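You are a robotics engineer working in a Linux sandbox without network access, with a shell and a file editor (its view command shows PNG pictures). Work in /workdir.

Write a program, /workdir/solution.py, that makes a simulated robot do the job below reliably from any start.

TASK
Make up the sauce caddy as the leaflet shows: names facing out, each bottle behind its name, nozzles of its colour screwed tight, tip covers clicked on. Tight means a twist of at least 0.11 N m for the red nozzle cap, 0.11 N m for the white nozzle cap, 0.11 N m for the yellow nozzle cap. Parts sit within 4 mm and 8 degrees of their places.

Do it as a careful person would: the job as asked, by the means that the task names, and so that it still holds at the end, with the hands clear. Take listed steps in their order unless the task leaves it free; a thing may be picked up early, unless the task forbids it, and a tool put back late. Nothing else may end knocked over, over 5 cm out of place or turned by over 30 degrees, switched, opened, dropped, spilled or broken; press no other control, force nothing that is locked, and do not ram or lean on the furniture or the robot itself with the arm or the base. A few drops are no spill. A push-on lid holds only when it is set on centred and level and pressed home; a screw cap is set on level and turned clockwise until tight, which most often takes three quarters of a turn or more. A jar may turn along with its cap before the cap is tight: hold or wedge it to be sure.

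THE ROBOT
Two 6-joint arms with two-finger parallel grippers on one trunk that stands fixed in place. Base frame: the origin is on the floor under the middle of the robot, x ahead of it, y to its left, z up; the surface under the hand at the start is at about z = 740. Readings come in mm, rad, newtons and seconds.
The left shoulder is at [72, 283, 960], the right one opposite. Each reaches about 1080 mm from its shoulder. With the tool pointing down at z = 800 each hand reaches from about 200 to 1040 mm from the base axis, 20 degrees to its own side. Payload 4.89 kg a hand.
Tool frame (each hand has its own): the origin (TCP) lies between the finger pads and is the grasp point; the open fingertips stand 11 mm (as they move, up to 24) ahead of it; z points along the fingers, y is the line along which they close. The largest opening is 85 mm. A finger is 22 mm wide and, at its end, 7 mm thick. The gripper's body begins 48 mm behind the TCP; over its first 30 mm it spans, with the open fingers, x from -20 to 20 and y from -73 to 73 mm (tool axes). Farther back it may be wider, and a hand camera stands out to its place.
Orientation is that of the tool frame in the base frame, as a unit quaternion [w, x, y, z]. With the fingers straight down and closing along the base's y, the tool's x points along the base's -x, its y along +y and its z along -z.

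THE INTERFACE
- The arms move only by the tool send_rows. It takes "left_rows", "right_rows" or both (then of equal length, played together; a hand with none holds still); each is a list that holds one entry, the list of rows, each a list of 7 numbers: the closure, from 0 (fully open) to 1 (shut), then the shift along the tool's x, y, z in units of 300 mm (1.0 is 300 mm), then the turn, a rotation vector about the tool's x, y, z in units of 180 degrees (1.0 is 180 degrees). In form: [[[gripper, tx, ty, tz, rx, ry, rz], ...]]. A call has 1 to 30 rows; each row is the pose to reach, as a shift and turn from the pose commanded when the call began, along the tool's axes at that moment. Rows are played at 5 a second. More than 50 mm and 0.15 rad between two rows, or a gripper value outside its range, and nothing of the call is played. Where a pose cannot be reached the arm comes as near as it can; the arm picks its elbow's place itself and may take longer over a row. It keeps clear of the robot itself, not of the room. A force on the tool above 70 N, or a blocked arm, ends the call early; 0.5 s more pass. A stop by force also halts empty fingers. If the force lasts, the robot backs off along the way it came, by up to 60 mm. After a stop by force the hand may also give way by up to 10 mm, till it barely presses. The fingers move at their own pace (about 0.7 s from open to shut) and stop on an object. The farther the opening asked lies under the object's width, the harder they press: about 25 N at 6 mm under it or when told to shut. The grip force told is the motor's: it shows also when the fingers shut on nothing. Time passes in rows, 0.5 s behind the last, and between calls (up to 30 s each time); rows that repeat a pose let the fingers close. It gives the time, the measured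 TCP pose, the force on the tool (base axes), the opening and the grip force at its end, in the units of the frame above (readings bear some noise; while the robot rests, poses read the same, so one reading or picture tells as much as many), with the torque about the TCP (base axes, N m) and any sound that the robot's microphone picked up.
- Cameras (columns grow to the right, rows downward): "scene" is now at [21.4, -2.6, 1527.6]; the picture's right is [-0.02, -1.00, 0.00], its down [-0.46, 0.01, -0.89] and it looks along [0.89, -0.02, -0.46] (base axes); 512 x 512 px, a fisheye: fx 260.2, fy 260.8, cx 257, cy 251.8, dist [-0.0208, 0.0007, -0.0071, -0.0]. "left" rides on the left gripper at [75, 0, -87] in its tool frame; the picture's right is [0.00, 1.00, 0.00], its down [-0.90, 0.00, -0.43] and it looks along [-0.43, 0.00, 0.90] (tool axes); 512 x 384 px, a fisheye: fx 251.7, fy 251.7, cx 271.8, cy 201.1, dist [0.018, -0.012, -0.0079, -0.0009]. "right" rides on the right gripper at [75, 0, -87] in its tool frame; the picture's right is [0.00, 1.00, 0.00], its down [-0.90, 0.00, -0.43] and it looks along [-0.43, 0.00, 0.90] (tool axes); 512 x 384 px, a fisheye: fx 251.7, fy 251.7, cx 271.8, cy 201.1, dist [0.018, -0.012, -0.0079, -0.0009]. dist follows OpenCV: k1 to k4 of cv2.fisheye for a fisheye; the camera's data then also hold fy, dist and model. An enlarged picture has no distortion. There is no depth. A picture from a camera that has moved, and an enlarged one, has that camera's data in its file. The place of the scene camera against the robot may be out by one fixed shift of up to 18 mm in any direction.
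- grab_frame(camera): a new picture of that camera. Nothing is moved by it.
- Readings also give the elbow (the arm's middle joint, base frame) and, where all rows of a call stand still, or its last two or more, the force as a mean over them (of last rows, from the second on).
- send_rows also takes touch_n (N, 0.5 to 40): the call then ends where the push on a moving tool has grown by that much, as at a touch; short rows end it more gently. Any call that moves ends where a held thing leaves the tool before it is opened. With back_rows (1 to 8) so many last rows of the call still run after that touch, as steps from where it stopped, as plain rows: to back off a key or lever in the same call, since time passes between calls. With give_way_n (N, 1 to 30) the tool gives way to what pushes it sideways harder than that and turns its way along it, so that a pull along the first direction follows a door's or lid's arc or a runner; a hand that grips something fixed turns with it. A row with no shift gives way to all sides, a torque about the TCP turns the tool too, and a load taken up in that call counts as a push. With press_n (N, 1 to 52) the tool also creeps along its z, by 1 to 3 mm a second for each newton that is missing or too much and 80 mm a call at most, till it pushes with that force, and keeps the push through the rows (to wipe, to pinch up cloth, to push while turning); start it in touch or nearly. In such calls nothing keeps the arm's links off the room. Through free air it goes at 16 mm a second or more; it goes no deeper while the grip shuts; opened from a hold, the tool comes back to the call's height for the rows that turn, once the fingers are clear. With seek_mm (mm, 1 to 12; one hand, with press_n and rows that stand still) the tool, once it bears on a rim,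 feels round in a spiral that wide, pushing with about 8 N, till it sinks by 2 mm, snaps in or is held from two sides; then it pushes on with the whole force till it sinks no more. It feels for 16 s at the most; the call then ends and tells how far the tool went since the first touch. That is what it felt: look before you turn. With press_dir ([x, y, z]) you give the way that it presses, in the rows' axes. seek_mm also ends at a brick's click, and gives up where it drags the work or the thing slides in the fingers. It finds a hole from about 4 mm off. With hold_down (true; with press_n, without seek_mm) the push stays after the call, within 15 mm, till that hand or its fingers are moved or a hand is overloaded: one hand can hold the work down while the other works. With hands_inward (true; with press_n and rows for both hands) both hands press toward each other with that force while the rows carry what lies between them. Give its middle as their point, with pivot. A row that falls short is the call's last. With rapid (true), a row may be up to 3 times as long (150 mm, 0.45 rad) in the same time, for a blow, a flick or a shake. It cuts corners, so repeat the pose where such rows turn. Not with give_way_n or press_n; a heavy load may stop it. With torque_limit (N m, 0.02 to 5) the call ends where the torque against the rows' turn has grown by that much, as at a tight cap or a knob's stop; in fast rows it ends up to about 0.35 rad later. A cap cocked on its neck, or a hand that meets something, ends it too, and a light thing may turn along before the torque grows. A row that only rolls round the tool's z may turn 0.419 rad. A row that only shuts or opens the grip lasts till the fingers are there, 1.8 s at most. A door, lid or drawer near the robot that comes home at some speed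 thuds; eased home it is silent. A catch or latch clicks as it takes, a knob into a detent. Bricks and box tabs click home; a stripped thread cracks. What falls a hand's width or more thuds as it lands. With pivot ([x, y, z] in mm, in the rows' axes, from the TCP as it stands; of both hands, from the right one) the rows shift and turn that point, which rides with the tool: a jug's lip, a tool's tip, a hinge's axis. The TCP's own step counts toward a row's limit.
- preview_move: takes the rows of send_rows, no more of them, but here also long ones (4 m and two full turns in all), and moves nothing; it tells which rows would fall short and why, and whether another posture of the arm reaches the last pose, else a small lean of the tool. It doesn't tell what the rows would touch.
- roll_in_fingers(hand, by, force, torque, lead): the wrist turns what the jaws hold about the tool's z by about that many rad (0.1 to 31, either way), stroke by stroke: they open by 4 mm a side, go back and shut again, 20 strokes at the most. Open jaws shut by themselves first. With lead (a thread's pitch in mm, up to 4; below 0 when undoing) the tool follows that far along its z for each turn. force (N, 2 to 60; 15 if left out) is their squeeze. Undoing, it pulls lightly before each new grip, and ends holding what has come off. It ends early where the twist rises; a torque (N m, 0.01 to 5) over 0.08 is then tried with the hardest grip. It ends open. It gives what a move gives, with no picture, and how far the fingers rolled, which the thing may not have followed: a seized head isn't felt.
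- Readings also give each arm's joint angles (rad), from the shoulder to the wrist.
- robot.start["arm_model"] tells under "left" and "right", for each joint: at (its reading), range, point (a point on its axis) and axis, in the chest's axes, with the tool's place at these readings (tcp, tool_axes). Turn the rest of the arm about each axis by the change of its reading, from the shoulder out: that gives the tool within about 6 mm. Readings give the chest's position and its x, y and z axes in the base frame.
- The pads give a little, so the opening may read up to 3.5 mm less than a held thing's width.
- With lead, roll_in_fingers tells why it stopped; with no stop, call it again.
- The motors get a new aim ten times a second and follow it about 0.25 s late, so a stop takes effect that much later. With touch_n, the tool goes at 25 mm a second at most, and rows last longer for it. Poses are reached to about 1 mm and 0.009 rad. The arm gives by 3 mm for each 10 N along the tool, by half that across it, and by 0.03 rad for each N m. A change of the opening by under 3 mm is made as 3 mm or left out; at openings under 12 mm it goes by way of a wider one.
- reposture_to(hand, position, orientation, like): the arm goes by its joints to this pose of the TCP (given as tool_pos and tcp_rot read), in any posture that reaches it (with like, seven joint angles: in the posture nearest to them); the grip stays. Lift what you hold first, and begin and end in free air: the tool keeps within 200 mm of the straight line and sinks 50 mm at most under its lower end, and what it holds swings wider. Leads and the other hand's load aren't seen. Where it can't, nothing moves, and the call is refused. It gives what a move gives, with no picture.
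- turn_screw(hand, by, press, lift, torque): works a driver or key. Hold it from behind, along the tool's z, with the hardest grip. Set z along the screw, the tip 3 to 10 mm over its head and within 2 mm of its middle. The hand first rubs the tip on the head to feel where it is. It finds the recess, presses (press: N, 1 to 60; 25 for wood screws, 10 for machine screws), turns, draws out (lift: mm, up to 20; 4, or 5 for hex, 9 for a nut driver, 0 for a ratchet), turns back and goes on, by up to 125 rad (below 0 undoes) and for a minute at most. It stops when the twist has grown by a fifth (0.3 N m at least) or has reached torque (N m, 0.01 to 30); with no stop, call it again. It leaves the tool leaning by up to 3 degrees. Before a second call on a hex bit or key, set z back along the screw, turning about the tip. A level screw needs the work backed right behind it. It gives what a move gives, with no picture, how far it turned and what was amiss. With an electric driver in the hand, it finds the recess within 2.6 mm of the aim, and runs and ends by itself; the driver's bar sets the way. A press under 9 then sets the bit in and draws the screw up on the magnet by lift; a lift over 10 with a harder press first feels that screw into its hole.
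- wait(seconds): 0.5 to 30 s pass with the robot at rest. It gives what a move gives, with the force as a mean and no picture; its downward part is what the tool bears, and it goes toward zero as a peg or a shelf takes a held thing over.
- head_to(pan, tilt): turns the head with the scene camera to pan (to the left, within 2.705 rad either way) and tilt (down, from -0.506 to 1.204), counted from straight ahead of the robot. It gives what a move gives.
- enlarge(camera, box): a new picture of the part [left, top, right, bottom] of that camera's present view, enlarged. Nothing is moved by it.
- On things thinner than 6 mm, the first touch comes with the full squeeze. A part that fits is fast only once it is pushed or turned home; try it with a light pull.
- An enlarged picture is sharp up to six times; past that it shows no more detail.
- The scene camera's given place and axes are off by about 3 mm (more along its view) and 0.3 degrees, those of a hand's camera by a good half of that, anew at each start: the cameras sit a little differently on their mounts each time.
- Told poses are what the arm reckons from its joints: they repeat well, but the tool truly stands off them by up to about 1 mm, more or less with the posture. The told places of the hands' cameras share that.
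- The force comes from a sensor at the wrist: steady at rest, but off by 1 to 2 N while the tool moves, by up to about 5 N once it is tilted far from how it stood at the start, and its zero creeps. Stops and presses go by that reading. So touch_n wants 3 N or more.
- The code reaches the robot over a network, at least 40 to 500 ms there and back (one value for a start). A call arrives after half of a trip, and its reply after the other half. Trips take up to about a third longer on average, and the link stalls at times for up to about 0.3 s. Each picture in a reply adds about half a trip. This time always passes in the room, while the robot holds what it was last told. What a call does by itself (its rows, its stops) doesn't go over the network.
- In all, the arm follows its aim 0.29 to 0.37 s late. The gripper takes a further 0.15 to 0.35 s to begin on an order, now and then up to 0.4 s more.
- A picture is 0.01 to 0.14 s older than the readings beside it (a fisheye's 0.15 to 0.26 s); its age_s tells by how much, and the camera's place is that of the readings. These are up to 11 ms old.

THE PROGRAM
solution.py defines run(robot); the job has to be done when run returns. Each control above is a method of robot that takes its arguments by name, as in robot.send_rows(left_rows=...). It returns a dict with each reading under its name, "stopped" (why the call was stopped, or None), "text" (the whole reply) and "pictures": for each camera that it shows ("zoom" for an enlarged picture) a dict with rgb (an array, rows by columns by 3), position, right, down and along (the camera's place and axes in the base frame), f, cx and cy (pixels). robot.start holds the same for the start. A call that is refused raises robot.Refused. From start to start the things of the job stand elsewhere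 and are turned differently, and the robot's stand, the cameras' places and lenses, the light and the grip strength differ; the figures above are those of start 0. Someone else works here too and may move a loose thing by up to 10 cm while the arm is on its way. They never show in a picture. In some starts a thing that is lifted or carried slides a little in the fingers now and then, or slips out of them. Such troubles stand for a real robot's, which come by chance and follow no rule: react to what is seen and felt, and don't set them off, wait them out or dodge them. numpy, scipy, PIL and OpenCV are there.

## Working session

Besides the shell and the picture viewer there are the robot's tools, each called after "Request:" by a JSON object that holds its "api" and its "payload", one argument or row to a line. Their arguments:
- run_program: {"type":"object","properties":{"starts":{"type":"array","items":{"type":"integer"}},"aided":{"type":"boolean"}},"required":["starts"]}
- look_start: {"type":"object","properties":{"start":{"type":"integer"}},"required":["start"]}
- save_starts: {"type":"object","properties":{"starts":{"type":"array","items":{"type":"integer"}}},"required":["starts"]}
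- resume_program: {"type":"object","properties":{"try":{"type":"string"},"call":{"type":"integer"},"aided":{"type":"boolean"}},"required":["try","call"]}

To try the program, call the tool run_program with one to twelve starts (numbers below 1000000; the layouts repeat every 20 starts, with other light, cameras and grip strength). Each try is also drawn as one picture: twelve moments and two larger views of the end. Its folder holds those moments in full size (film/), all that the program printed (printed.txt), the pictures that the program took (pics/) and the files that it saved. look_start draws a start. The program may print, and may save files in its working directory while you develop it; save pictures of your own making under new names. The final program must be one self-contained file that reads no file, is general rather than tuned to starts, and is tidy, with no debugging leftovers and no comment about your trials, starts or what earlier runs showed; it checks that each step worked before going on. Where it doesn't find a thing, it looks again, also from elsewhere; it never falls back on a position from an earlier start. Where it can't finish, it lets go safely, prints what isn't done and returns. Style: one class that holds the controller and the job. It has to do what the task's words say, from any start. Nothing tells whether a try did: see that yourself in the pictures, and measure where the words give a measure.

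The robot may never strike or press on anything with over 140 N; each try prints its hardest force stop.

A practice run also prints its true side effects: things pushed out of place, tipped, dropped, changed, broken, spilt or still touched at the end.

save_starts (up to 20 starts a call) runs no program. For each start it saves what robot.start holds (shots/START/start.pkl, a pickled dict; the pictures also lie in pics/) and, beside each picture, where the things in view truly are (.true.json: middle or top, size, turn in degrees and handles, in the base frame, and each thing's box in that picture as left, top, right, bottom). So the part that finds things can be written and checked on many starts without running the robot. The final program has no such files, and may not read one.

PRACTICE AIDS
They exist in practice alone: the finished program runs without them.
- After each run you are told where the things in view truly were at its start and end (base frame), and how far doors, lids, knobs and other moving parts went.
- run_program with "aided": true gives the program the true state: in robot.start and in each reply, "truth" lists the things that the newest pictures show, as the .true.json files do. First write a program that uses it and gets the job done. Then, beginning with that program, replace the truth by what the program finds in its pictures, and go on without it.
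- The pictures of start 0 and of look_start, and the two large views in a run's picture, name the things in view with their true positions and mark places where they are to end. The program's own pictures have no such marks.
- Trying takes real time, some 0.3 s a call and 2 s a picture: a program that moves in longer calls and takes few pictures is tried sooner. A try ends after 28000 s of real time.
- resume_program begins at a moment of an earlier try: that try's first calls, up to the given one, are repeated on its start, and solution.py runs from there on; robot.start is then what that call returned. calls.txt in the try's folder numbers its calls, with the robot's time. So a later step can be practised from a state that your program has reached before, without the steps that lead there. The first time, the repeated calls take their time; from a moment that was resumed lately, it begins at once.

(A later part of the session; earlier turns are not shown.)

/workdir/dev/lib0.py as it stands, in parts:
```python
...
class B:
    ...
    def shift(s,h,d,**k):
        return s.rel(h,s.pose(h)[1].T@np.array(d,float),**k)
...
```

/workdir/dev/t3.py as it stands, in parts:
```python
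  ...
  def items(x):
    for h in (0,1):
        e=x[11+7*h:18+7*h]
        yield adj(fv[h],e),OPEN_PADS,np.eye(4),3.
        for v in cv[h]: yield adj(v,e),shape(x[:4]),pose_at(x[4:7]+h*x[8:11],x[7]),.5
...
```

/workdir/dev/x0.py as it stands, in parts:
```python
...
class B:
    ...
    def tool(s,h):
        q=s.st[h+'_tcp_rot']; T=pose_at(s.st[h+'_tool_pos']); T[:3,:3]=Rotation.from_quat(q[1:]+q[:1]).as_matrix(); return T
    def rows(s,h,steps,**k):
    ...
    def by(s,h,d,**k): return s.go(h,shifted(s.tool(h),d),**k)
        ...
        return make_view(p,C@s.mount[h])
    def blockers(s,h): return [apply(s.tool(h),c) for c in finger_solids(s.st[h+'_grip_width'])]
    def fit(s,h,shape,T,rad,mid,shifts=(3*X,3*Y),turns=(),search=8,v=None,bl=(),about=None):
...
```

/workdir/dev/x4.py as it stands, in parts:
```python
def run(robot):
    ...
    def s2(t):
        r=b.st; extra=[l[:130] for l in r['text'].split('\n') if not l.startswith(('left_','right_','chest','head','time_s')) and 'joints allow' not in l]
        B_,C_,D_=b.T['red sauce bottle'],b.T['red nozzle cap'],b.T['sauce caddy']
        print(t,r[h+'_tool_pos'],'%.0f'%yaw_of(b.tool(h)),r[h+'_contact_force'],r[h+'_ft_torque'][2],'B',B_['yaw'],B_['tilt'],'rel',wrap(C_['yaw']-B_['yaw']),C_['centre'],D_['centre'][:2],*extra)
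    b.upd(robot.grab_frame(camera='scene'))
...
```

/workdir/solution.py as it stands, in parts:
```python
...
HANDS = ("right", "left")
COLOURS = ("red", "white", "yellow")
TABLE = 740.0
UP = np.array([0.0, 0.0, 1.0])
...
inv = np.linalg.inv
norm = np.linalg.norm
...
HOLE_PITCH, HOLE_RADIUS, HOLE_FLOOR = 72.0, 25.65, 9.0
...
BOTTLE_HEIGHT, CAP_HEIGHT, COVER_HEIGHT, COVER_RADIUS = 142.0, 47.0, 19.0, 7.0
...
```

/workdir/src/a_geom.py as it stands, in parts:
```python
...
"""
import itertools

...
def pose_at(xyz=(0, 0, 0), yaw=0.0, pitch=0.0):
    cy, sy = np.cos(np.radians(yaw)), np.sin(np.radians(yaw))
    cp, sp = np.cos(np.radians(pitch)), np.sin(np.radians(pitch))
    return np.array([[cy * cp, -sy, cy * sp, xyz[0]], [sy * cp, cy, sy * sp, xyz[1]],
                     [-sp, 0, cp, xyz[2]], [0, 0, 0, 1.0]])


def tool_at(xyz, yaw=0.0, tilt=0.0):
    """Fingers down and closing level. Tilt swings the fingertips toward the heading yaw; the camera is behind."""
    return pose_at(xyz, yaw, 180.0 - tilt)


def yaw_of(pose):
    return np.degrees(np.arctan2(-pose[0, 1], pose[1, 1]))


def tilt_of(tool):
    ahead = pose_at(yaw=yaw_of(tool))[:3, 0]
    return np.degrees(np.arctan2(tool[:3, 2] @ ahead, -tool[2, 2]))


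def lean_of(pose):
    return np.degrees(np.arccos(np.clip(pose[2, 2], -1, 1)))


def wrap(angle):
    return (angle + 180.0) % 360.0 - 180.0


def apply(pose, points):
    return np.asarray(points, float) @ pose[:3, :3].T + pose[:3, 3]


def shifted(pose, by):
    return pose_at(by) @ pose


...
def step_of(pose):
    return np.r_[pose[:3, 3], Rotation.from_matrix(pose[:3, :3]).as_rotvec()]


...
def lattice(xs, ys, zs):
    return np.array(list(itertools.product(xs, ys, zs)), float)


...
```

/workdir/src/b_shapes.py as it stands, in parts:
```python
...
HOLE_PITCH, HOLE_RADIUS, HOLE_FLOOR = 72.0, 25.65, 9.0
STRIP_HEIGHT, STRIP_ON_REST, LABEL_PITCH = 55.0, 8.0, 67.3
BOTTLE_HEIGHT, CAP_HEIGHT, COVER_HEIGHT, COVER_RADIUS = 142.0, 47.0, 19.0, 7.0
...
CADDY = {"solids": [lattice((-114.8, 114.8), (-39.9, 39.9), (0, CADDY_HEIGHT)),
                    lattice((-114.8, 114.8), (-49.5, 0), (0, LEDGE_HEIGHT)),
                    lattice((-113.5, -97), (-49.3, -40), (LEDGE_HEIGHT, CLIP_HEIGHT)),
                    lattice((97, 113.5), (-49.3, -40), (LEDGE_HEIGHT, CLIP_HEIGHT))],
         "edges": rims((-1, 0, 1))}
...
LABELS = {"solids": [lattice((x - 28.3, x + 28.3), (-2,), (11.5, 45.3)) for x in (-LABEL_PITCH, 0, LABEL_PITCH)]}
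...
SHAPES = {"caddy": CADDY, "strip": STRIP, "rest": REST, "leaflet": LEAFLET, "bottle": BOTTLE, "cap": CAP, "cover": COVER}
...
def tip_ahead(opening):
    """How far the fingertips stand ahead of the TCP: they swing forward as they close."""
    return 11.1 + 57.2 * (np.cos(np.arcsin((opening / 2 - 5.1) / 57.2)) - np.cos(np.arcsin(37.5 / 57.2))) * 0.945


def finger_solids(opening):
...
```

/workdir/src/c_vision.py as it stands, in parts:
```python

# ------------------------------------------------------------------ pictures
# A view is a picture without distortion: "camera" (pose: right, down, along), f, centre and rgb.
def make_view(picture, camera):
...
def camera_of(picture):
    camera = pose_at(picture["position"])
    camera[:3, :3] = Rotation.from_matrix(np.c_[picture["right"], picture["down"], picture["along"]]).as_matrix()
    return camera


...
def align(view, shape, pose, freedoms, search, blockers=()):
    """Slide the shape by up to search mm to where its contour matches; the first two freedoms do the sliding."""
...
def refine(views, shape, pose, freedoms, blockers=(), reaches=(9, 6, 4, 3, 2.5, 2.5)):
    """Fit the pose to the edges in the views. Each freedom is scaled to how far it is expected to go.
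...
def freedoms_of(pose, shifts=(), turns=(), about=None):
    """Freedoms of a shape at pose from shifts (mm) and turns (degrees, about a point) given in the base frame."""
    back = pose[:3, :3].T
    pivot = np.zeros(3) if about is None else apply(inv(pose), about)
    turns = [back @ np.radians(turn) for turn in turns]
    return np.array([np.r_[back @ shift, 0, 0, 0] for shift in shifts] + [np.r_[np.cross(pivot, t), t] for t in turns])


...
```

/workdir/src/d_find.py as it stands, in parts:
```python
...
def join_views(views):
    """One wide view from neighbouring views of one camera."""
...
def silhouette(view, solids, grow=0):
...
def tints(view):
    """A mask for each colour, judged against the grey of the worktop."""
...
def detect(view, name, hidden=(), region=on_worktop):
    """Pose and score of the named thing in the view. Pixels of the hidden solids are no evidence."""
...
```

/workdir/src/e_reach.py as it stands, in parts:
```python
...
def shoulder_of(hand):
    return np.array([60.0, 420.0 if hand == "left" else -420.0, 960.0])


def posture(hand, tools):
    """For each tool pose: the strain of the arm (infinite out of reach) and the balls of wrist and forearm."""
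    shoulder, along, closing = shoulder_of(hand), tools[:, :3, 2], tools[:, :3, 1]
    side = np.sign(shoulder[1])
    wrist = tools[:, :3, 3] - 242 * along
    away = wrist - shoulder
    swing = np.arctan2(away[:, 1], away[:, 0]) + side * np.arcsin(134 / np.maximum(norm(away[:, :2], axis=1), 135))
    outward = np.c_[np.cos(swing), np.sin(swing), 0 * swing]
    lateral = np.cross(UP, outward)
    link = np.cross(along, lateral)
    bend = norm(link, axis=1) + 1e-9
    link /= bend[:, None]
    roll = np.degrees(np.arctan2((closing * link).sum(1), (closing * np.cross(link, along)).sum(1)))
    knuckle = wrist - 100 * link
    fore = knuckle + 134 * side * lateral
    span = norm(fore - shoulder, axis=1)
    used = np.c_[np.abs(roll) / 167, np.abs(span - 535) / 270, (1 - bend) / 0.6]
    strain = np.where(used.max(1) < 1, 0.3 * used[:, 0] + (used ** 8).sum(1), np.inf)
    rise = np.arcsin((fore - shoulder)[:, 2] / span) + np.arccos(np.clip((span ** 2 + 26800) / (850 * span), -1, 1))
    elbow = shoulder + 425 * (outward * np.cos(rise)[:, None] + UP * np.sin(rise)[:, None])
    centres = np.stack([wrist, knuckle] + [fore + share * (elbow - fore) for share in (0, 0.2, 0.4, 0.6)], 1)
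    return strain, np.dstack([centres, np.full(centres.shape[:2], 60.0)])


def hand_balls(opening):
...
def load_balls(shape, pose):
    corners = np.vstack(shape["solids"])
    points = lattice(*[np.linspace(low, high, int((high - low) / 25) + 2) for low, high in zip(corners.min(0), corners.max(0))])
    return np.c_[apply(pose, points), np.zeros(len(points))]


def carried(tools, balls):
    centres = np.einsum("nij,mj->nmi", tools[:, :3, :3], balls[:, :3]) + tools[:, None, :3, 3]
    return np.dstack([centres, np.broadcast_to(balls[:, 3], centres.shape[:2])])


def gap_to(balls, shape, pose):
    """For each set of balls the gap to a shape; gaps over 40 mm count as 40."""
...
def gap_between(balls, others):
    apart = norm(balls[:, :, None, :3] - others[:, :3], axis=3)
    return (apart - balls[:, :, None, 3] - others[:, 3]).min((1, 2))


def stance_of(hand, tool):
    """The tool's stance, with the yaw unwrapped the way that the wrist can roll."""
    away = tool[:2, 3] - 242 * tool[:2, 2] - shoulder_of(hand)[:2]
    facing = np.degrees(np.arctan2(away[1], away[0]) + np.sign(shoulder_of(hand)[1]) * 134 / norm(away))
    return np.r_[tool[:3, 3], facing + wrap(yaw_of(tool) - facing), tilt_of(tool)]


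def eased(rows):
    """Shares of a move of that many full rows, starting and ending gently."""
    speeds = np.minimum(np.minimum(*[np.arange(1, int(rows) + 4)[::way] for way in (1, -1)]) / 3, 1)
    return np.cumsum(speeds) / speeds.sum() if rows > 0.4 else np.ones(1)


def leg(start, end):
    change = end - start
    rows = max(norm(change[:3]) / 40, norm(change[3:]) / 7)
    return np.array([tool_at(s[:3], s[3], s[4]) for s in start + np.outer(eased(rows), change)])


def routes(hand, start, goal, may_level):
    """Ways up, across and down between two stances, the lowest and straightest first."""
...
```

```bash
cd /workdir; sed -i 's/np.abs(span - 535) \/ 270/np.abs(span - 505) \/ 300/' src/e_reach.py
cat > src/f_job.py <<'E'

# ------------------------------------------------------------------ the job

# How a kind of part is held: its width, the opening to come in with, the height of the straight way up from it,
# and the holds, each the tool's tilt and the place (x, z) of the fingertips in the part's frame, and a cost.
Grip = namedtuple("Grip", "width opening lift holds")
GRIPS = {
    "strip": Grip(4, 28, 45, [(0, 0, 42, 0), (15, 0, 45, 2), (-15, 0, 45, 2), (30, 0, 47, 4), (-30, 0, 47, 4)]),
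    "bottle": Grip(50, 78, 70, [(0, 0, 85, 0), (10, 3, 85, 0.7), (20, 6, 86, 1.2), (30, 9, 87, 2)]),
    "cap": Grip(41.5, 64, 55, [(0, 0, 2.5, 0), (12, 0, 4.5, 1), (24, 2, 6.5, 2)]),
    "cover": Grip(14, 34, 35, [(0, 0, 2.5, 0), (15, 0, 5, 1), (30, 1, 7.5, 2), (45, -2, 1.7, 0.3), (60, 0.3, 3.3, 0),
                               (75, 2.9, 8.8, 0.2), (90, 5.8, 9.5, 0.5), (-75, -2.9, 8.8, 1), (-90, -5.8, 9.5, 1)])}
Grasp = namedtuple("Grasp", "cost hand hold tool")
Load = namedtuple("Load", "name hold pose")

MOUNT = pose_at((75, 0, -87), 0, -25.5) @ pose_at(yaw=90)
PARKED = {"left": tool_at((450, 650, 1120)), "right": tool_at((450, -650, 1120))}
PARTS = [f"{colour} {kind}" for kind in ("bottle", "cap", "cover") for colour in COLOURS]
CAP_SEAT, COVER_SEAT = 128.5, 31.0
TIGHT_NM = 0.25
X, Y = np.eye(3)[:2]


def kind_of(name):
    return name.split()[-1]


def shape_of(name):
    return SHAPES[kind_of(name)]


def middle_of(name):
    corners = np.vstack(shape_of(name)["solids"])
    return (corners.min(0) + corners.max(0)) / 2


class Trouble(Exception):
    """A step did not work. The things named have to be found anew before it is tried again."""

    def __init__(self, why, *lost):
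        super().__init__(why)
        self.lost = lost


class CaddyMaker:
    def __init__(self, robot):
        self.robot, self.state = robot, robot.start
        self.closures = dict.fromkeys(HANDS, 0.0)
        self.mounts = dict.fromkeys(HANDS, MOUNT)
        self.loads = dict.fromkeys(HANDS)
        self.poses = {}
        self.mounted = set()
        self.holes = {}

    # -------------------------------------------------------------- moving

    def tool(self, hand):
        w, *xyz = self.state[hand + "_tcp_rot"]
        tool = pose_at(self.state[hand + "_tool_pos"])
        tool[:3, :3] = Rotation.from_quat([*xyz, w]).as_matrix()
        return tool

    def width(self, hand):
        return self.state[hand + "_grip_width"]

    def send(self, hand, steps, **options):
        """Play one call of steps (shift and turn in the tool's axes); tells why it stopped, if it did."""
        rows = [[self.closures[hand], *(step[:3] / 300).tolist(), *(step[3:] / np.pi).tolist()] for step in steps]
        self.state = self.robot.send_rows(**{hand + "_rows": [rows]}, **options)
        note_reply(self, hand, options)  #D
        load = self.loads[hand]
        if load and self.width(hand) < GRIPS[kind_of(load.name)].width * 0.75 - 1:
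            self.loads[hand] = None
            self.poses[load.name] = self.tool(hand) @ load.pose
            raise Trouble(f"the {load.name} slipped out of the fingers", load.name)
        return self.state["stopped"]

    def follow(self, hand, tools):
        """Go through the poses in free air."""
        for first in range(0, len(tools), 15):
            back = inv(self.tool(hand))
            if self.send(hand, [step_of(back @ tool) for tool in tools[first:first + 15]]):
                raise Trouble(f"the {hand} arm was stopped on its way: {self.state['stopped']}")
        if norm(self.tool(hand)[:3, 3] - tools[-1][:3, 3]) > 8:
            raise Trouble(f"the {hand} arm fell short")

    def straight(self, hand, goal, pace=25.0, **options):
        step = step_of(inv(self.tool(hand)) @ goal)
        shares = eased(max(norm(step[:3]) / pace, norm(step[3:]) / 0.1))
        return self.send(hand, np.outer(np.r_[shares, 1], step), **options)

    def settle(self, hand, goal, pace=25.0):
        """Go straight to a pose nearby and trim away what the arm misses it by."""
        for _ in range(3):
            miss = step_of(inv(self.tool(hand)) @ goal)
            if norm(miss[:3]) < 0.25 and norm(miss[3:]) < 0.002:
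                return
            if self.straight(hand, goal, pace) or norm(self.tool(hand)[:3, 3] - goal[:3, 3]) > 4:
                raise Trouble(f"the {hand} hand did not get to its place")

    def touch(self, hand, by, force, pace=4.0):
        """Shift the tool till it pushes with the force; tells whether it did."""
        return bool(self.straight(hand, shifted(self.tool(hand), by), max(pace, norm(by) / 25), touch_n=force))

    def rise(self, hand, height):
        if self.straight(hand, shifted(self.tool(hand), height * UP), 15.0):
            raise Trouble(f"the {hand} hand was stopped going up")

    def set_opening(self, hand, opening):
        self.closures[hand] = float(1 - opening / 85)
        self.send(hand, np.zeros((2, 6)))

    def balls(self, hand, tools, opening, load=None):
        """Strain of the arm, and all that moves with it, at each of the tool poses."""
        riding = hand_balls(opening)
        if load:
            riding = np.vstack([riding, load_balls(shape_of(load.name), load.pose)])
        strain, arm = posture(hand, tools)
        return strain, np.concatenate([carried(tools, riding), arm], 1)

    def room(self, hand, tools, opening, load=None, but=(), others=None):
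        """Strain, gap to the things (and to other balls) and height over the worktop at each of the tool poses."""
        strain, balls = self.balls(hand, tools, opening, load)
        gaps = [gap_to(balls, shape_of(name), pose) for name, pose in self.poses.items() if name not in but]
        gaps.append(np.minimum(40, 800 - (np.abs(balls[..., 1]) + balls[..., 3]).max(1)))
        if others is not None:
            gaps.append(gap_between(balls, others))
        return strain, np.min(gaps, 0), (balls[..., 2] - balls[..., 3]).min(1) - TABLE

    def costs(self, hand, tools, opening, away, but=()):
        """How awkward it is to reach each of the tool poses and to go straight away from it by the given shift."""
        ways = np.concatenate([shifted(tools, share * away) for share in (0, 0.5, 1)])
        strain, gaps, heights = self.room(hand, ways, opening, but=but)
        costs = np.where((gaps > 0) & (heights > 0), strain + 4 * np.maximum(0, 1 - gaps / 15) ** 2, np.inf)
        return costs.reshape(3, -1).max(0)

    def travel(self, hand, goal, alone=True):
        """Go to the pose over the top of everything. Alone, the other hand is parked first."""
        other = HANDS[hand == HANDS[0]]
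        if alone:
            self.park(other)
        start, end = stance_of(hand, self.tool(hand)), stance_of(hand, goal)
        others = self.balls(other, self.tool(other)[None], self.width(other), self.loads[other])[1][0]
        load, opening = self.loads[hand], self.width(hand)

        def free(way):
            legs = [leg(a, b) for a, b in zip(way, way[1:])]
            for k, tools in enumerate(legs):
                strain, gaps, heights = self.room(hand, tools, opening, load, others=others)
                across = 0 < k < len(legs) - 1
                if np.isinf(strain[1:]).any() or gaps.min() < (12 if across else -1) or heights.min() < (150 if across else 2):
                    return False
            return True

        nearby = [[start, end]] if norm(end[:3] - start[:3]) < 70 else []
        ways = itertools.chain(nearby, routes(hand, start, end, not load or kind_of(load.name) == "cover"))
        way = next(filter(free, ways), None)
        if way is None:
            raise Trouble(f"the {hand} arm has no free way")
        for a, b in zip(way, way[1:]):
            if norm(b - a) > 0.5:
                self.follow(hand, leg(a, b))

    def park(self, hand):
        if norm(self.tool(hand)[:3, 3] - PARKED[hand][:3, 3]) > 20:
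            load = self.loads[hand]
            tilt = tilt_of(self.tool(hand)) if load and kind_of(load.name) == "bottle" else 0
            self.travel(hand, tool_at(PARKED[hand][:3, 3], 0, tilt), alone=False)

    # -------------------------------------------------------------- looking

    def zoom(self, hand, point, radius):
        """An enlarged picture of the hand's camera that shows the ball of that radius round the point."""
        lens, local = self.robot.start["pictures"][hand], apply(inv(self.tool(hand) @ MOUNT), point)
        aside = norm(local[:2]) + 1e-9
        centre = np.array([lens["cx"], lens["cy"]]) + lens["f"] * np.arctan2(aside, local[2]) * local[:2] / aside
        size = np.array(lens["rgb"].shape[1::-1])
        half = np.clip(lens["f"] * np.arctan(radius / norm(local)), 42, size[1] / 2)
        centre = np.clip(centre, half, size - half)
        return self.robot.enlarge(camera=hand, box=np.r_[centre - half, centre + half].tolist())["pictures"]["zoom"]

    def look(self, hand, point, radius):
        picture = self.zoom(hand, point, radius)
        tool = camera_of(picture) @ inv(MOUNT)
        tool[:3, 3] = self.tool(hand)[:3, 3]
        note_view(self, hand, tool @ self.mounts[hand])  #D
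        return make_view(picture, tool @ self.mounts[hand])

    def calibrate(self, hand):
        self.set_opening(hand, 85)
        for yaw in (0, 40, -40):
            self.travel(hand, PARKED[hand] @ pose_at(yaw=yaw), alone=False)
            mount, match = calibrate(self.zoom(hand, self.tool(hand)[:3, 3], 59), MOUNT)
            note("calibrated", hand, mount[:3, 3], match)  #D
            if match > 0.7:
                self.mounts[hand] = mount
                return

    def overview(self):
        """The whole worktop from the head, with the arms out of the way."""
        for hand in HANDS:
            self.park(hand)
        self.state = self.robot.head_to(pan=0.0, tilt=0.82)
        lens = self.robot.start["pictures"]["scene"]
        boxes = [[lens["cx"] + left, lens["cy"] - 85, lens["cx"] + left + 179, lens["cy"] + 94] for left in (-177, -2)]
        pictures = [self.robot.enlarge(camera="scene", box=box)["pictures"]["zoom"] for box in boxes]
        return join_views([make_view(picture, camera_of(picture)) for picture in pictures])

    def solids(self, but=()):
        """All that may hide something: the things and the fingers with what they hold."""
        found = [apply(pose, solid) for name, pose in self.poses.items() if name not in but for solid in shape_of(name)["solids"]]
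        for hand, load in self.loads.items():
            found += [apply(self.tool(hand), solid) for solid in finger_solids(self.width(hand))]
            if load and load.name not in but:
                found += [apply(self.tool(hand) @ load.pose, solid) for solid in shape_of(load.name)["solids"]]
        return found

    def view_from_above(self, point, distance, radius, slant=0, but=()):
        """Bring a hand's camera over the point, with a free line of sight, and look."""
        choices = []
        for hand in HANDS:
            load = self.loads[hand]
            tilts = [tilt_of(self.tool(hand))] if load else (-12, 0, 12, 24, 36)
            stances = list(itertools.product(range(-120, 121, 20), tilts))
            tools = np.array([tool_at(point, yaw, tilt) @ pose_at((-20, 0, -distance)) for yaw, tilt in stances])
            strain, gaps, heights = self.room(hand, tools, self.width(hand), load)
            eyes = (tools @ MOUNT)[:, None, :3, 3]
            sight = point + (eyes - point) * np.linspace(0.05, 0.7, 14)[:, None]
            sight = np.dstack([sight, np.zeros(sight.shape[:2])])
            clear = np.min([gap_to(sight, shape_of(name), pose) for name, pose in self.poses.items() if name not in but]
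                           + [np.full(len(tools), 40)], 0)
            costs = strain + np.abs(np.array(stances)[:, 1] - slant) / 40 + 2 * np.clip(1 - clear / 15, 0, 1)
            costs += 3 * bool(load) + norm(tools[:, :3, 3] - self.tool(hand)[:3, 3], axis=1) / 1500
            choices += [(cost, hand, tool) for cost, tool, free in zip(costs, tools, (gaps > 20) & (heights > 50)) if free]
        cost, hand, tool = min(choices, key=lambda choice: choice[0], default=(np.inf, None, None))
        if np.isinf(cost):
            return None
        if not self.loads[hand] and self.width(hand) < 80:
            self.set_opening(hand, 85)
        self.travel(hand, tool)
        return self.look(hand, point, radius)

    def fit(self, views, name, pose, search=0.0, spread=3.0):
        """Refit the pose of a thing that rests on something level; gives it with the share of matching edges."""
        shape, centre = shape_of(name), apply(pose, middle_of(name))
        turns = [] if " " in name and lean_of(pose) < 45 else [spread * UP * (3 if " " in name else 0.5)]
        freedoms = freedoms_of(pose, [spread * X, spread * Y, 0.3 * UP], turns, centre)
        blockers = self.solids(but=[name, "rest"])
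        if search:
            pose, _ = align(views[-1], shape, pose, freedoms, search, blockers)
        return refine(views, shape, pose, freedoms, blockers)

    def remember(self, name, pose):
        """Note a thing's pose, and with it the poses of what belongs to it."""
        if name == "caddy" and self.mounted:
            for part in self.mounted:
                self.poses[part] = pose @ inv(self.poses[name]) @ self.poses[part]
        if name == "strip" and name not in self.mounted:
            self.poses["rest"] = shifted(pose, -STRIP_ON_REST * UP)
        self.poses[name] = pose

    def inspect(self, name, point):
        """Look for a thing round the point with a hand's camera, and measure its pose; tells whether it is there."""
        kind = kind_of(name)
        distance, radius, slant = {"caddy": (190, 190, 0), "strip": (170, 170, 30), "bottle": (170, 130, 5)}.get(kind, (110, 75, 0))
        but = [name, "rest"] if kind == "strip" else [name]
        view = self.view_from_above(point, distance, radius, slant, but)
        if view is None:
            return False
        pose, score = detect(view, name, self.solids(but), lambda spots: norm((spots - point)[..., :2], axis=-1) < radius)
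        if score < 0.35:
            note("inspect", name, "not seen", score)  #D
            return False
        flips = [pose]
        if kind == "caddy":
            flips.append(pose @ pose_at(yaw=180))
        if kind == "cover":
            centre = apply(pose, middle_of(name))[:2]
            flips = [pose_at((*centre, TABLE))] + [
                pose_at((*centre, TABLE + COVER_RADIUS), yaw, 90) @ pose_at(-middle_of(name)) for yaw in range(0, 360, 30)]
        fits = [self.fit([view], name, flip, search=8) for flip in flips]
        pose, match = max(fits, key=lambda fit: fit[1])
        note_pose(self, "inspect", name, pose, score, np.sort([f[1] for f in fits])[::-1][:4])  #D
        if match < 0.5:
            return False
        self.remember(name, pose)
        if kind == "strip":
            self.read_names(view, pose)
        return True

    def read_names(self, view, pose):
        """Which hole of the caddy belongs to which colour: the strip's labels have the sauces' colours."""
        labels = [silhouette(view, [apply(pose, label)]) for label in LABELS["solids"]]
        order = max(itertools.permutations(COLOURS),
                    key=lambda order: sum(tints(view)[colour][label].sum() for colour, label in zip(order, labels)))
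        self.holes = {colour: (k - 1) * HOLE_PITCH for k, colour in enumerate(order)}

    def locate(self, name, overview=None):
        """Find a thing: where it was last seen, from the head, and last by sweeping the worktop with the hands."""
        last = apply(self.poses[name], middle_of(name)) if name in self.poses else None
        height = TABLE + middle_of(name)[2]
        if last is not None and self.inspect(name, np.r_[last[:2], height]):
            return
        if name != "caddy":
            self.poses.pop(name, None)
        around = last if last is not None else self.poses.get("caddy", pose_at((700, 0, 0)))[:3, 3]
        spots = sorted(lattice((540, 840), (-450, -150, 150, 450), (TABLE,)), key=lambda spot: norm((spot - around)[:2]))
        views = itertools.chain([overview or self.overview()], (self.view_from_above(spot, 260, 290) for spot in spots))
        for view in filter(None, views):
            pose, score = detect(view, name, self.solids(but=[name, "rest"] if name == "strip" else [name]))
            if score > 0.35 and self.inspect(name, apply(pose, middle_of(name))):
                return
        raise Trouble(f"the {name} is nowhere to be seen", name)

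    def survey(self):
        for hand in HANDS:
            self.follow(hand, leg(stance_of(hand, self.tool(hand)), stance_of(hand, PARKED[hand])))
        for hand in HANDS:
            self.calibrate(hand)
        view = self.overview()
        for name in ["strip", "leaflet", "caddy"] + PARTS:
            pose, score = detect(view, name, self.solids())
            note_pose(self, "overview", name, pose, score)  #D
            if score > 0.35:
                self.remember(name, pose)
        rough = dict(self.poses)
        for name in sorted(["strip", "caddy"] + PARTS, key=lambda name: -rough.get(name, pose_at((0, -900, 0)))[1, 3]):
            self.locate(name, view)
        if "leaflet" in rough:
            errors = [apply(self.poses[name], middle_of(name)) - apply(rough[name], middle_of(name)) for name in rough if name != "leaflet"]
            self.poses["leaflet"] = shifted(rough["leaflet"], np.median(errors, 0))

    # -------------------------------------------------------------- handling

    def grasps(self, name, pose, lift=None, holds=None):
        """The best way for each hand and hold to have the part at that pose in the fingers."""
        kind, best = kind_of(name), {}
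        grip = GRIPS[kind]
        for k, (tilt, x, z, extra) in enumerate(grip.holds):
            hold = tool_at((x, 0, z), 0, tilt) @ pose_at((0, 0, -tip_ahead(grip.width)))
            turns = [turn for turn in range(0, 360, 180 if kind == "strip" else 10)
                     if abs((pose @ pose_at(yaw=turn))[2, 1]) < 0.1 or lean_of(pose) < 45]
            tools = np.array([pose @ pose_at(yaw=turn) @ hold for turn in turns])
            for hand in HANDS:
                costs = self.costs(hand, tools, grip.opening, (lift or grip.lift) * UP, but=[name]) + extra
                for cost, turn, tool in zip(costs, turns, tools):
                    key = hand, (k, turn if kind == "strip" else 0)
                    if cost < best.get(key, [np.inf])[0]:
                        best[key] = Grasp(cost, *key, tool)
        return list(best.values())

    @staticmethod
    def pair(picks, places):
        """The cheapest grasp among the picks that one of the places goes with, and what both cost."""
        pairs = [(pick.cost + place.cost, pick) for pick in picks for place in places if pick[1:3] == place[1:3]]
        return min(pairs, key=lambda pair: pair[0], default=(np.inf, None))

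    def free_poses(self, name, pose):
        """Poses of the part, resting as it does now, at free spots amid the things, the handiest first."""
        centres = np.array([pose[:2, 3] for pose in self.poses.values()], np.float32)
        amid = cv2.convexHull(centres)
        spots = np.array([spot for spot in lattice(range(450, 900, 35), range(-420, 421, 35), (TABLE + 10,))
                          if cv2.pointPolygonTest(amid, tuple(spot[:2]), True) > 15])
        probes = np.c_[spots, np.full(len(spots), 45)][:, None]
        gaps = np.min([gap_to(probes, shape_of(other), at) for other, at in self.poses.items() if other != name], 0)
        for spot in spots[np.argsort(norm(spots[:, :2] - (620, 0), axis=1) / 12 - gaps)]:
            if gap_to(probes[:0], CADDY, pose).size == 0:
                lying = lean_of(pose) > 45
                yield pose_at((*spot[:2], TABLE + lying * np.vstack(shape_of(name)["solids"])[:, 0].max()), 0, 90 * lying)

    def pick(self, name, grasp):
        hand, grip, pose = grasp.hand, GRIPS[kind_of(name)], self.poses[name]
        hold, centre = inv(pose) @ grasp.tool, apply(pose, middle_of(name))
        self.set_opening(hand, 85)
        self.travel(hand, shifted(grasp.tool, grip.lift * UP))
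        view = self.look(hand, centre, 18 + norm(middle_of(name) - np.vstack(shape_of(name)["solids"]), axis=1).max())
        pose, match = self.fit([view], name, pose, search=6, spread=1.5)
        note_pose(self, "pick", name, pose, match)  #D
        if match < 0.55:
            raise Trouble(f"the {name} is not where it was", name)
        self.remember(name, pose)
        self.set_opening(hand, grip.opening)
        self.settle(hand, shifted(pose @ hold, 12 * UP), 15.0)
        if self.touch(hand, -12 * UP, 6) and self.tool(hand)[2, 3] > (pose @ hold)[2, 3] + 2.5:
            raise Trouble(f"the fingers met something over the {name}", name)
        self.set_opening(hand, 0)
        if abs(self.width(hand) - grip.width) > 3.5:
            raise Trouble(f"the fingers missed the {name}", name)
        self.loads[hand] = Load(name, grasp.hold, inv(self.tool(hand)) @ self.poses.pop(name))
        self.rise(hand, grip.lift)

    def release(self, hand):
        """Let go of the load where it is, and go up from it."""
        load, self.loads[hand] = self.loads[hand], None
        grip = GRIPS[kind_of(load.name)]
        self.remember(load.name, self.tool(hand) @ load.pose)
        self.set_opening(hand, grip.opening)
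        self.rise(hand, grip.lift)

    def held_pose(self, hand):
        return self.tool(hand) @ self.loads[hand].pose

    def tool_for(self, hand, goal):
        """The tool pose that brings the load to the goal; a round part may end up turned about its axis."""
        part = self.held_pose(hand)
        if self.loads[hand].name != "strip":
            turn = Rotation.align_vectors([goal[:3, 2]], [part[:3, 2]])[0].as_matrix()
            goal = np.block([[turn @ part[:3, :3], goal[:3, 3:]], [goal[3]]])
        return goal @ inv(self.loads[hand].pose)

    def refit_load(self, hand, view):
        """Measure how the load sits in the fingers now."""
        load, tool = self.loads[hand], self.tool(hand)
        x, y, z = tool[:3, :3].T
        pads = tool[:3, 3] + (tip_ahead(self.width(hand)) - 8) * z
        freedoms = freedoms_of(tool @ load.pose, [2 * x, z, 0.5 * y], [2 * y, 0.3 * x, 0.5 * z], pads)
        blockers = self.solids(but=[load.name, *self.poses])
        pose, match = refine([view], shape_of(load.name), tool @ load.pose, freedoms, blockers, (14, 9, 6, 4, 3, 2.5))
        note("in hand", load.name, "moved", step_of(load.pose @ inv(inv(tool) @ pose))[:3], np.degrees(step_of(load.pose @ inv(inv(tool) @ pose))[3:]), match)  #D
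        if match > 0.5:
            self.loads[hand] = load._replace(pose=inv(tool) @ pose)

    def put_down(self, hand, pose, place):
        self.travel(hand, shifted(place.tool, 30 * UP))
        self.settle(hand, shifted(self.tool_for(hand, pose), 10 * UP))
        self.touch(hand, -16 * UP, 4)
        self.release(hand)

    def holder_of(self, name):
        return next((hand for hand, load in self.loads.items() if load and load.name == name), None)

    def fetch(self, name, places):
        """Have the part in the fingers in a way that one of the places goes with, regrasping it if need be."""
        for _ in range(3):
            hand = self.holder_of(name)
            if hand:
                suits = [place for place in places if place[1:3] == (hand, self.loads[hand].hold)]
                if suits:
                    return min(suits, key=lambda place: place.cost)
                self.lay_aside(hand)
            picks = self.grasps(name, self.poses[name])
            cost, pick = self.pair(picks, places)
            note("fetch", name, cost, pick and (pick.hand, pick.hold, stance_of(pick.hand, pick.tool)))  #D
            for pose in itertools.islice(self.free_poses(name, self.poses[name]), 0 if cost < 5 or name == "strip" else 8):
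                halts = self.grasps(name, pose)
                (first, start), (second, _) = self.pair(picks, halts), self.pair(halts, places)
                if first + second + 1 < cost:
                    note("relay", name, first, second, pose[:3, 3], start.hand, start.hold)  #D
                    self.pick(name, start)
                    self.put_down(start.hand, pose, self.pair(halts, [start])[1])
                    break
            else:
                if pick is None:
                    raise Trouble(f"no hand can take the {name} to its place")
                self.pick(name, pick)
        raise Trouble(f"the {name} could not be taken in a way that suits its place")

    def lay_aside(self, hand):
        """Put the load back on the worktop, or the strip back in its rest."""
        load = self.loads[hand]
        poses = [shifted(self.poses["rest"], STRIP_ON_REST * UP)] if load.name == "strip" else itertools.chain.from_iterable(
            zip(self.free_poses(load.name, np.eye(4)), self.free_poses(load.name, pose_at(pitch=90 * (kind_of(load.name) == "cover")))))
        for pose in itertools.islice(poses, 24):
            for place in self.grasps(load.name, pose):
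                if place[1:3] == (hand, load.hold):
                    return self.put_down(hand, pose, place)
        raise Trouble(f"there is no place to put the {load.name} down")
E
```

```text
(no output)
```

```bash
cd /workdir; python - <<'E'
s=open('/workdir/src/f_job.py').read()
a=s.index('    def free_poses'); b=s.index('    def pick(')
s=s[:a]+'''    def free_poses(self, name):
        """Poses in which the part may rest at free spots amid the things, the handiest first."""
        amid = cv2.convexHull(np.float32([pose[:2, 3] for pose in self.poses.values()]))
        spots = np.array([spot for spot in lattice(range(450, 900, 35), range(-420, 421, 35), (TABLE,))
                          if cv2.pointPolygonTest(amid, tuple(spot[:2]), True) > 10])
        probes = np.c_[spots + 10 * UP, np.full(len(spots), 45)][:, None]
        gaps = np.min([gap_to(probes, shape_of(other), pose) for other, pose in self.poses.items() if other != name], 0)
        stances = [np.eye(4)] + [pose_at((0, 0, COVER_RADIUS), yaw, 90) for yaw in (90, -90) if kind_of(name) == "cover"]
        order = np.argsort(norm(spots[:, :2] - (620, 0), axis=1) / 12 - gaps)
        return [shifted(stance, spot) for spot in spots[order][gaps[order] > 0][:10] for stance in stances]

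'''+s[b:]
s=s.replace('''            for pose in itertools.islice(self.free_poses(name, self.poses[name]), 0 if cost < 5 or name == "strip" else 8):''',
'''            for pose in self.free_poses(name) if cost > 5 and name != "strip" else ():''')
s=s.replace('''        for _ in range(3):
            hand = self.holder_of(name)''','''        for _ in range(4):
            hand = self.holder_of(name)''')
a=s.index('        poses = [shifted(self.poses["rest"]'); b=s.index('            for place in self.grasps(load.name, pose):')
s=s[:a]+'''        for pose in [shifted(self.poses["rest"], STRIP_ON_REST * UP)] if load.name == "strip" else self.free_poses(load.name):
'''+s[b:]
open('/workdir/src/f_job.py','w').write(s)
E
cat > src/g_steps.py <<'E'

    # -------------------------------------------------------------- the leaflet's steps

    def refit_caddy(self, view):
        pose, match = self.fit([view], "caddy", self.poses["caddy"], search=5, spread=1.5)
        note_pose(self, "refit", "caddy", pose, match)  #D
        if match < 0.5:
            raise Trouble("the caddy is not where it was", "caddy")
        self.remember("caddy", pose)

    def mount(self, hand):
        self.mounted.add(self.loads[hand].name)
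        self.release(hand)

    def slide_in_strip(self):
        place = self.fetch("strip", self.grasps("strip", self.poses["caddy"] @ SLOT, lift=55))
        hand = place.hand
        self.travel(hand, shifted(place.tool, 52 * UP))
        view = self.look(hand, apply(self.poses["caddy"] @ SLOT, (0, 10, 40)), 150)
        self.refit_caddy(view)
        self.refit_load(hand, view)
        slot = self.poses["caddy"] @ SLOT
        self.settle(hand, self.tool_for(hand, slot @ pose_at((0, -3, 46))), 10.0)
        self.settle(hand, self.tool_for(hand, slot @ pose_at((0, -3, 35))), 10.0)
        note_close(self, hand)  #D
        self.straight(hand, self.tool_for(hand, slot @ pose_at((0, 1, 35))), 2.0)
        self.touch(hand, -39 * UP, 8)
        note("strip down", (inv(slot) @ self.held_pose(hand))[:3, 3])  #D
        note_close(self, hand)  #D
        self.mount(hand)

    def stand_bottle(self, colour):
        name, hole = f"{colour} bottle", pose_at((self.holes[colour], 0, HOLE_FLOOR))
        place = self.fetch(name, self.grasps(name, self.poses["caddy"] @ hole))
        hand = place.hand
        self.travel(hand, shifted(place.tool, 64 * UP))
        view = self.look(hand, apply(self.poses["caddy"] @ hole, (0, 0, 75)), 105)
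        self.refit_load(hand, view)
        self.refit_caddy(view)
        goal = self.poses["caddy"] @ hole
        self.settle(hand, self.tool_for(hand, shifted(goal, 45 * UP)), 10.0)
        self.touch(hand, -51 * UP, 5)
        note("bottle down", (inv(goal) @ self.held_pose(hand))[:3, 3])  #D
        if self.held_pose(hand)[2, 3] > goal[2, 3] + 12:
            self.rise(hand, goal[2, 3] + 64 - self.held_pose(hand)[2, 3])
            raise Trouble(f"the {name} caught on the rim of its hole")
        self.mount(hand)
        self.poses[name] = goal

    def plan_twisting(self, hand, bottle):
        """How the other hand holds the bottle, and the range of yaw that this leaves the hand on the cap."""
        other, foot = HANDS[hand == HANDS[0]], self.poses[bottle][:3, 3]
        place = foot + (CAP_SEAT + 2.5 + tip_ahead(GRIPS["cap"].width)) * UP
        away = place[:2] - shoulder_of(hand)[:2]
        yaws = np.degrees(np.arctan2(away[1], away[0])) + np.arange(180, -181, -10)
        tools = np.array([tool_at(place, yaw) for yaw in yaws])
        costs = self.costs(hand, tools, 54, 45 * UP, but=[bottle])
        balls = self.balls(hand, tools, 54)[1]
        holds = np.array([tool_at(foot + height * UP, yaw, tilt) @ pose_at((0, 0, -8))
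                          for height in (76, 92) for tilt in (55, 65, 75) for yaw in range(0, 360, 6)])
        strains = self.costs(other, holds, 60, -HOLD_WAY * holds[:, :3, 2], but=[bottle])
        best = np.inf, None, None
        for k in np.argsort(strains)[:60]:
            free = np.isfinite(costs) & (gap_between(balls, self.balls(other, holds[k:k + 1], 60)[1][0]) > 4)
            run = max((list(run) for ok, run in itertools.groupby(range(len(yaws)), free.__getitem__) if ok), key=len, default=[])
            if len(run) > 6 and strains[k] + costs[run].min() + 30 / len(run) < best[0]:
                best = strains[k] + costs[run].min() + 30 / len(run), holds[k], tools[run]
        return best

    def hold_bottle(self, hand, name, tool):
        self.set_opening(hand, 60)
        self.travel(hand, tool @ pose_at((0, 0, -HOLD_WAY)), alone=False)
        self.settle(hand, tool @ pose_at((0, 0, -50)))
        view = self.look(hand, apply(self.poses[name], (0, 0, 85)), 60)
        pose, match = self.fit([view], name, self.poses[name], search=4, spread=1.0)
        note_pose(self, "hold", name, pose, match)  #D
        aside = (pose - self.poses[name])[:3, 3] @ tool[:3, 1]
        self.settle(hand, tool @ pose_at((0, aside, -25)), 10.0)
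        if self.touch(hand, 25 * tool[:3, 2], 6):
            raise Trouble(f"the fingers met something beside the {name}", "caddy")
        self.set_opening(hand, 0)
        if abs(self.width(hand) - GRIPS["bottle"].width) > 3.5:
            raise Trouble(f"the fingers missed the {name}", "caddy")

    def screw_on_cap(self, colour):
        name, bottle = f"{colour} cap", f"{colour} bottle"
        plans = {hand: self.plan_twisting(hand, bottle) for hand in HANDS}
        note("plans", {h: (p[0], p[1] is not None and (stance_of(HANDS[h == HANDS[0]], p[1]), len(p[2]))) for h, p in plans.items()})  #D
        place = self.fetch(name, [Grasp(cost, hand, (0, 0), sweep[0]) for hand, (cost, _, sweep) in plans.items() if cost < np.inf])
        hand, other = place.hand, HANDS[place.hand == HANDS[0]]
        _, hold, sweep = plans[hand]
        self.travel(hand, shifted(place.tool, 42 * UP))
        self.hold_bottle(other, bottle, hold)
        view = self.look(hand, apply(self.poses[bottle], (0, 0, 145)), 60)
        self.refit_load(hand, view)
        pose, match = self.fit([view], bottle, self.poses[bottle], search=4, spread=1.5)
        note_pose(self, "neck", bottle, pose, match)  #D
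        self.settle(hand, self.tool_for(hand, pose @ pose_at((0, 0, BOTTLE_HEIGHT + 3))), 10.0)
        self.touch(hand, -20 * UP, 4, pace=3.0)
        note("cap on", (inv(pose) @ self.held_pose(hand))[:3, 3])  #D
        stroke = np.radians(10 * (len(sweep) - 1))
        turned = 0.0
        while turned < 17:
            start, rows = self.tool(hand), int(stroke / 0.3) + 1
            stopped = self.send(hand, np.outer(np.minimum(np.arange(1, rows + 3), rows) / rows, (0, 0, 0, 0, 0, stroke)),
                                press_n=6, torque_limit=TIGHT_NM)
            turn = (yaw_of(start) - yaw_of(self.tool(hand)) + 10) % 360 - 10
            turned += np.radians(turn)
            note("stroke", turn, (inv(pose) @ self.held_pose(hand))[:3, 3])  #D
            if stopped:
                break
            gripping = self.tool(hand)
            load, self.loads[hand] = self.loads[hand], None
            self.set_opening(hand, 54)
            back = np.outer(np.arange(1, int(stroke / 0.4) + 2) / (int(stroke / 0.4) + 1), (0, 0, 0, 0, 0, -np.radians(turn)))
            self.send(hand, back)
            self.settle(hand, gripping @ pose_at((0, 0, 0), -turn))
            self.set_opening(hand, 0)
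            self.loads[hand] = load
        self.state = self.robot.wait(seconds=1.0)
        note_reply(self, hand, {"press_n": 0})  #D
        note_tight(self, hand, other, colour)  #D
        self.mount(hand)
        note_reply(self, hand, {"press_n": 0})  #D
        self.poses[name] = self.poses[bottle] @ pose_at((0, 0, CAP_SEAT))
        self.set_opening(other, 60)
        self.straight(other, self.tool(other) @ pose_at((0, 0, -HOLD_WAY)))

    def click_on_cover(self, colour):
        name, cap = f"{colour} cover", f"{colour} cap"
        place = self.fetch(name, self.grasps(name, self.poses[cap] @ pose_at((0, 0, COVER_SEAT))))
        hand = place.hand
        self.travel(hand, shifted(place.tool, 30 * UP))
        view = self.look(hand, apply(self.poses[cap], (0, 0, 40)), 48)
        self.refit_load(hand, view)
        pose, match = self.fit([view], cap, self.poses[cap], search=4, spread=1.0)
        note_pose(self, "nozzle", cap, pose, match)  #D
        self.settle(hand, self.tool_for(hand, pose @ pose_at((0, 0, CAP_HEIGHT + 3))), 10.0)
        note_close(self, hand)  #D
        self.touch(hand, -24 * UP, 5, pace=2.0)
        note("cover on", (inv(pose) @ self.held_pose(hand))[:3, 3])  #D
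        for push in (8, 12, 16, 20):
            self.send(hand, np.zeros((5, 6)), press_n=push, press_dir=(-self.tool(hand)[2, :3]).tolist())
            note("cover pressed", (inv(pose) @ self.held_pose(hand))[:3, 3])  #D
        note_close(self, hand)  #D
        self.mount(hand)

    # -------------------------------------------------------------- the whole job

    def persist(self, step, *arguments):
        lost = ()
        for attempts_left in (3, 2, 1, 0):
            try:
                for name in lost:
                    self.locate(name)
                return step(*arguments)
            except Trouble as trouble:
                print(f"Trouble: {trouble}.")
                if not attempts_left:
                    raise
                lost = trouble.lost

    def work(self):
        self.persist(self.survey)
        self.persist(self.slide_in_strip)
        for step in (self.stand_bottle, self.screw_on_cap, self.click_on_cover):
            for colour in self.holes:
                self.persist(step, colour)
        for hand in HANDS:
            self.park(hand)


def run(robot):
    CaddyMaker(robot).work()
E
sed -i 's/^CAP_SEAT, COVER_SEAT = .*/SLOT = pose_at((0, -42.5, LEDGE_HEIGHT))\nCAP_SEAT, COVER_SEAT, HOLD_WAY = 128.5, 31.0, 150.0/' src/f_job.py
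sed -i 's/^import itertools/import itertools\nfrom collections import namedtuple/' src/a_geom.py
python - <<'E'
s=open('/workdir/src/f_job.py').read()
s=s.replace('''        ways = np.concatenate([shifted(tools, share * away) for share in (0, 0.5, 1)])
''','''        ways = np.stack([tools] * 4)
        ways[..., :3, 3] += np.array([0, 0.15, 0.45, 1])[:, None, None] * away
''').replace("self.room(hand, ways, opening, but=but)","self.room(hand, ways.reshape(-1, 4, 4), opening, but=but)").replace("costs.reshape(3, -1)","costs.reshape(4, -1)")
open('/workdir/src/f_job.py','w').write(s)
E
cat > dev/dbg.py <<'E'

# ---- debug wrapper
import pickle as _pk, traceback as _tb
np.set_printoptions(precision=2,suppress=True,linewidth=200)
_G={'n':0,'T':{},'log':[],'views':[]}
def _f(a):
    if isinstance(a,(float,np.floating)): return '%.2f'%a
    return str(a).replace('np.float64','')
def note(*a): print('#%d'%_G['n'],*map(_f,a))
def _short(n): return {'sauce caddy':'caddy','name strip':'strip','drying rest':'rest'}.get(n) or n.replace(' sauce','').replace(' nozzle','').replace(' tip','')
def _tpose(t):
    c=np.array(t['centre'],float); k=_short(t['name']).split()[-1]
    if k=='cover' and t['tilt']>45: return pose_at(c,t['yaw'],90)@pose_at((0,0,-9.5))
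    return pose_at(c-[0,0,t['size'][2]/2],t['yaw'])@pose_at((0,{'caddy':5,'leaflet':-96.5}.get(k,0),0))
def note_pose(s,tag,name,pose,*a):
    if pose is None: return note(tag,name,'NONE')
    m=middle_of(name); e=''
    if name in _G['T']:
        P=_tpose(_G['T'][name]); e='err %s'%(apply(pose,m)-apply(P,m)).round(1)
        if ' ' not in name or lean_of(P)>45: e+=' dyaw %.1f'%wrap(yaw_of(pose)-yaw_of(P))
        if abs(lean_of(P)-lean_of(pose))>30: e+=' WRONGLEAN'
    note(tag,name,apply(pose,m).round(1),'yaw %.1f lean %.0f'%(yaw_of(pose),lean_of(pose)),*a,e)
def note_reply(s,h,opt):
    r=s.state; extra=[l[:200] for l in r['text'].split('\n') if not l.startswith(('left_','right_','chest','head','time_s')) and 'joints allow' not in l]
    if opt or extra or r['stopped']: note('  ',h,{k:v for k,v in opt.items() if k!='press_dir'},r[h+'_tool_pos'],'F',r[h+'_contact_force'],'T',r[h+'_ft_torque'],'w',r[h+'_grip_width'],*extra)
def note_view(s,h,C): _G['views'].append(dict(n=_G['n'],hand=h,camera=C,tool=s.tool(h),width=s.width(h),poses=dict(s.poses),loads={k:(tuple(v) if v else None) for k,v in s.loads.items()},truth=dict(_G['T']),tools={k:(s.tool(k),s.width(k)) for k in HANDS}))
def note_close(s,h):
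    if globals().get('CLOSE'):
        p=s.robot.grab_frame(camera='scene')['pictures']['scene']; l=apply(inv(camera_of(p)),apply(s.held_pose(h),middle_of(s.loads[h].name))); th=np.arctan2(norm(l[:2]),l[2]); u,v=np.array([p['cx'],p['cy']])+p['f']*th*l[:2]/norm(l[:2])
        s.robot.enlarge(camera='scene',box=[float(u-42),float(v-42),float(u+42),float(v+42)]); s.robot.grab_frame(camera=h)
def note_tight(s,h,o,c):
    T=_G['T']
    if c+' cap' in T: note('  truth cap',T[c+' cap']['centre'],T[c+' cap']['yaw'],'bottle',T[c+' bottle']['yaw'],'holder F',s.state[o+'_contact_force'],s.state[o+'_ft_torque'])
class _Log:
    def __init__(s,r):
        s._r=r; s.start=r.start; s.Refused=r.Refused; s._add('start',{},r.start)
    def _add(s,n,k,r):
        o=dict(r); o['pictures']={c:{k:v for k,v in p.items() if k!='rgb'} for c,p in r.get('pictures',{}).items()}
        _G['log'].append((n,k,o))
        for t in r.get('truth') or []: _G['T'][_short(t['name'])]=t
    def __getattr__(s,n):
        f=getattr(s._r,n)
        def g(**k):
            _G['n']+=1
            r=f(**k); s._add(n,k,r); return r
        return g
_run=run
def run(robot):
    try: _run(_Log(robot))
    except Exception: print(_tb.format_exc()[-900:])
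    finally: _pk.dump((_G['log'],_G['views']),open('log.pkl','wb'))
E
cat > mkd.sh <<'E'
#!/bin/bash
# debug build: mkd.sh [extra python lines]
cat src/[a-g]_*.py dev/dbg.py > solution.py; echo "$1" >> solution.py; python -m py_compile solution.py
E
chmod +x mkd.sh; ./mkd.sh CLOSE=1; wc solution.py
```

```text
 1234  7560 64087 solution.py
```

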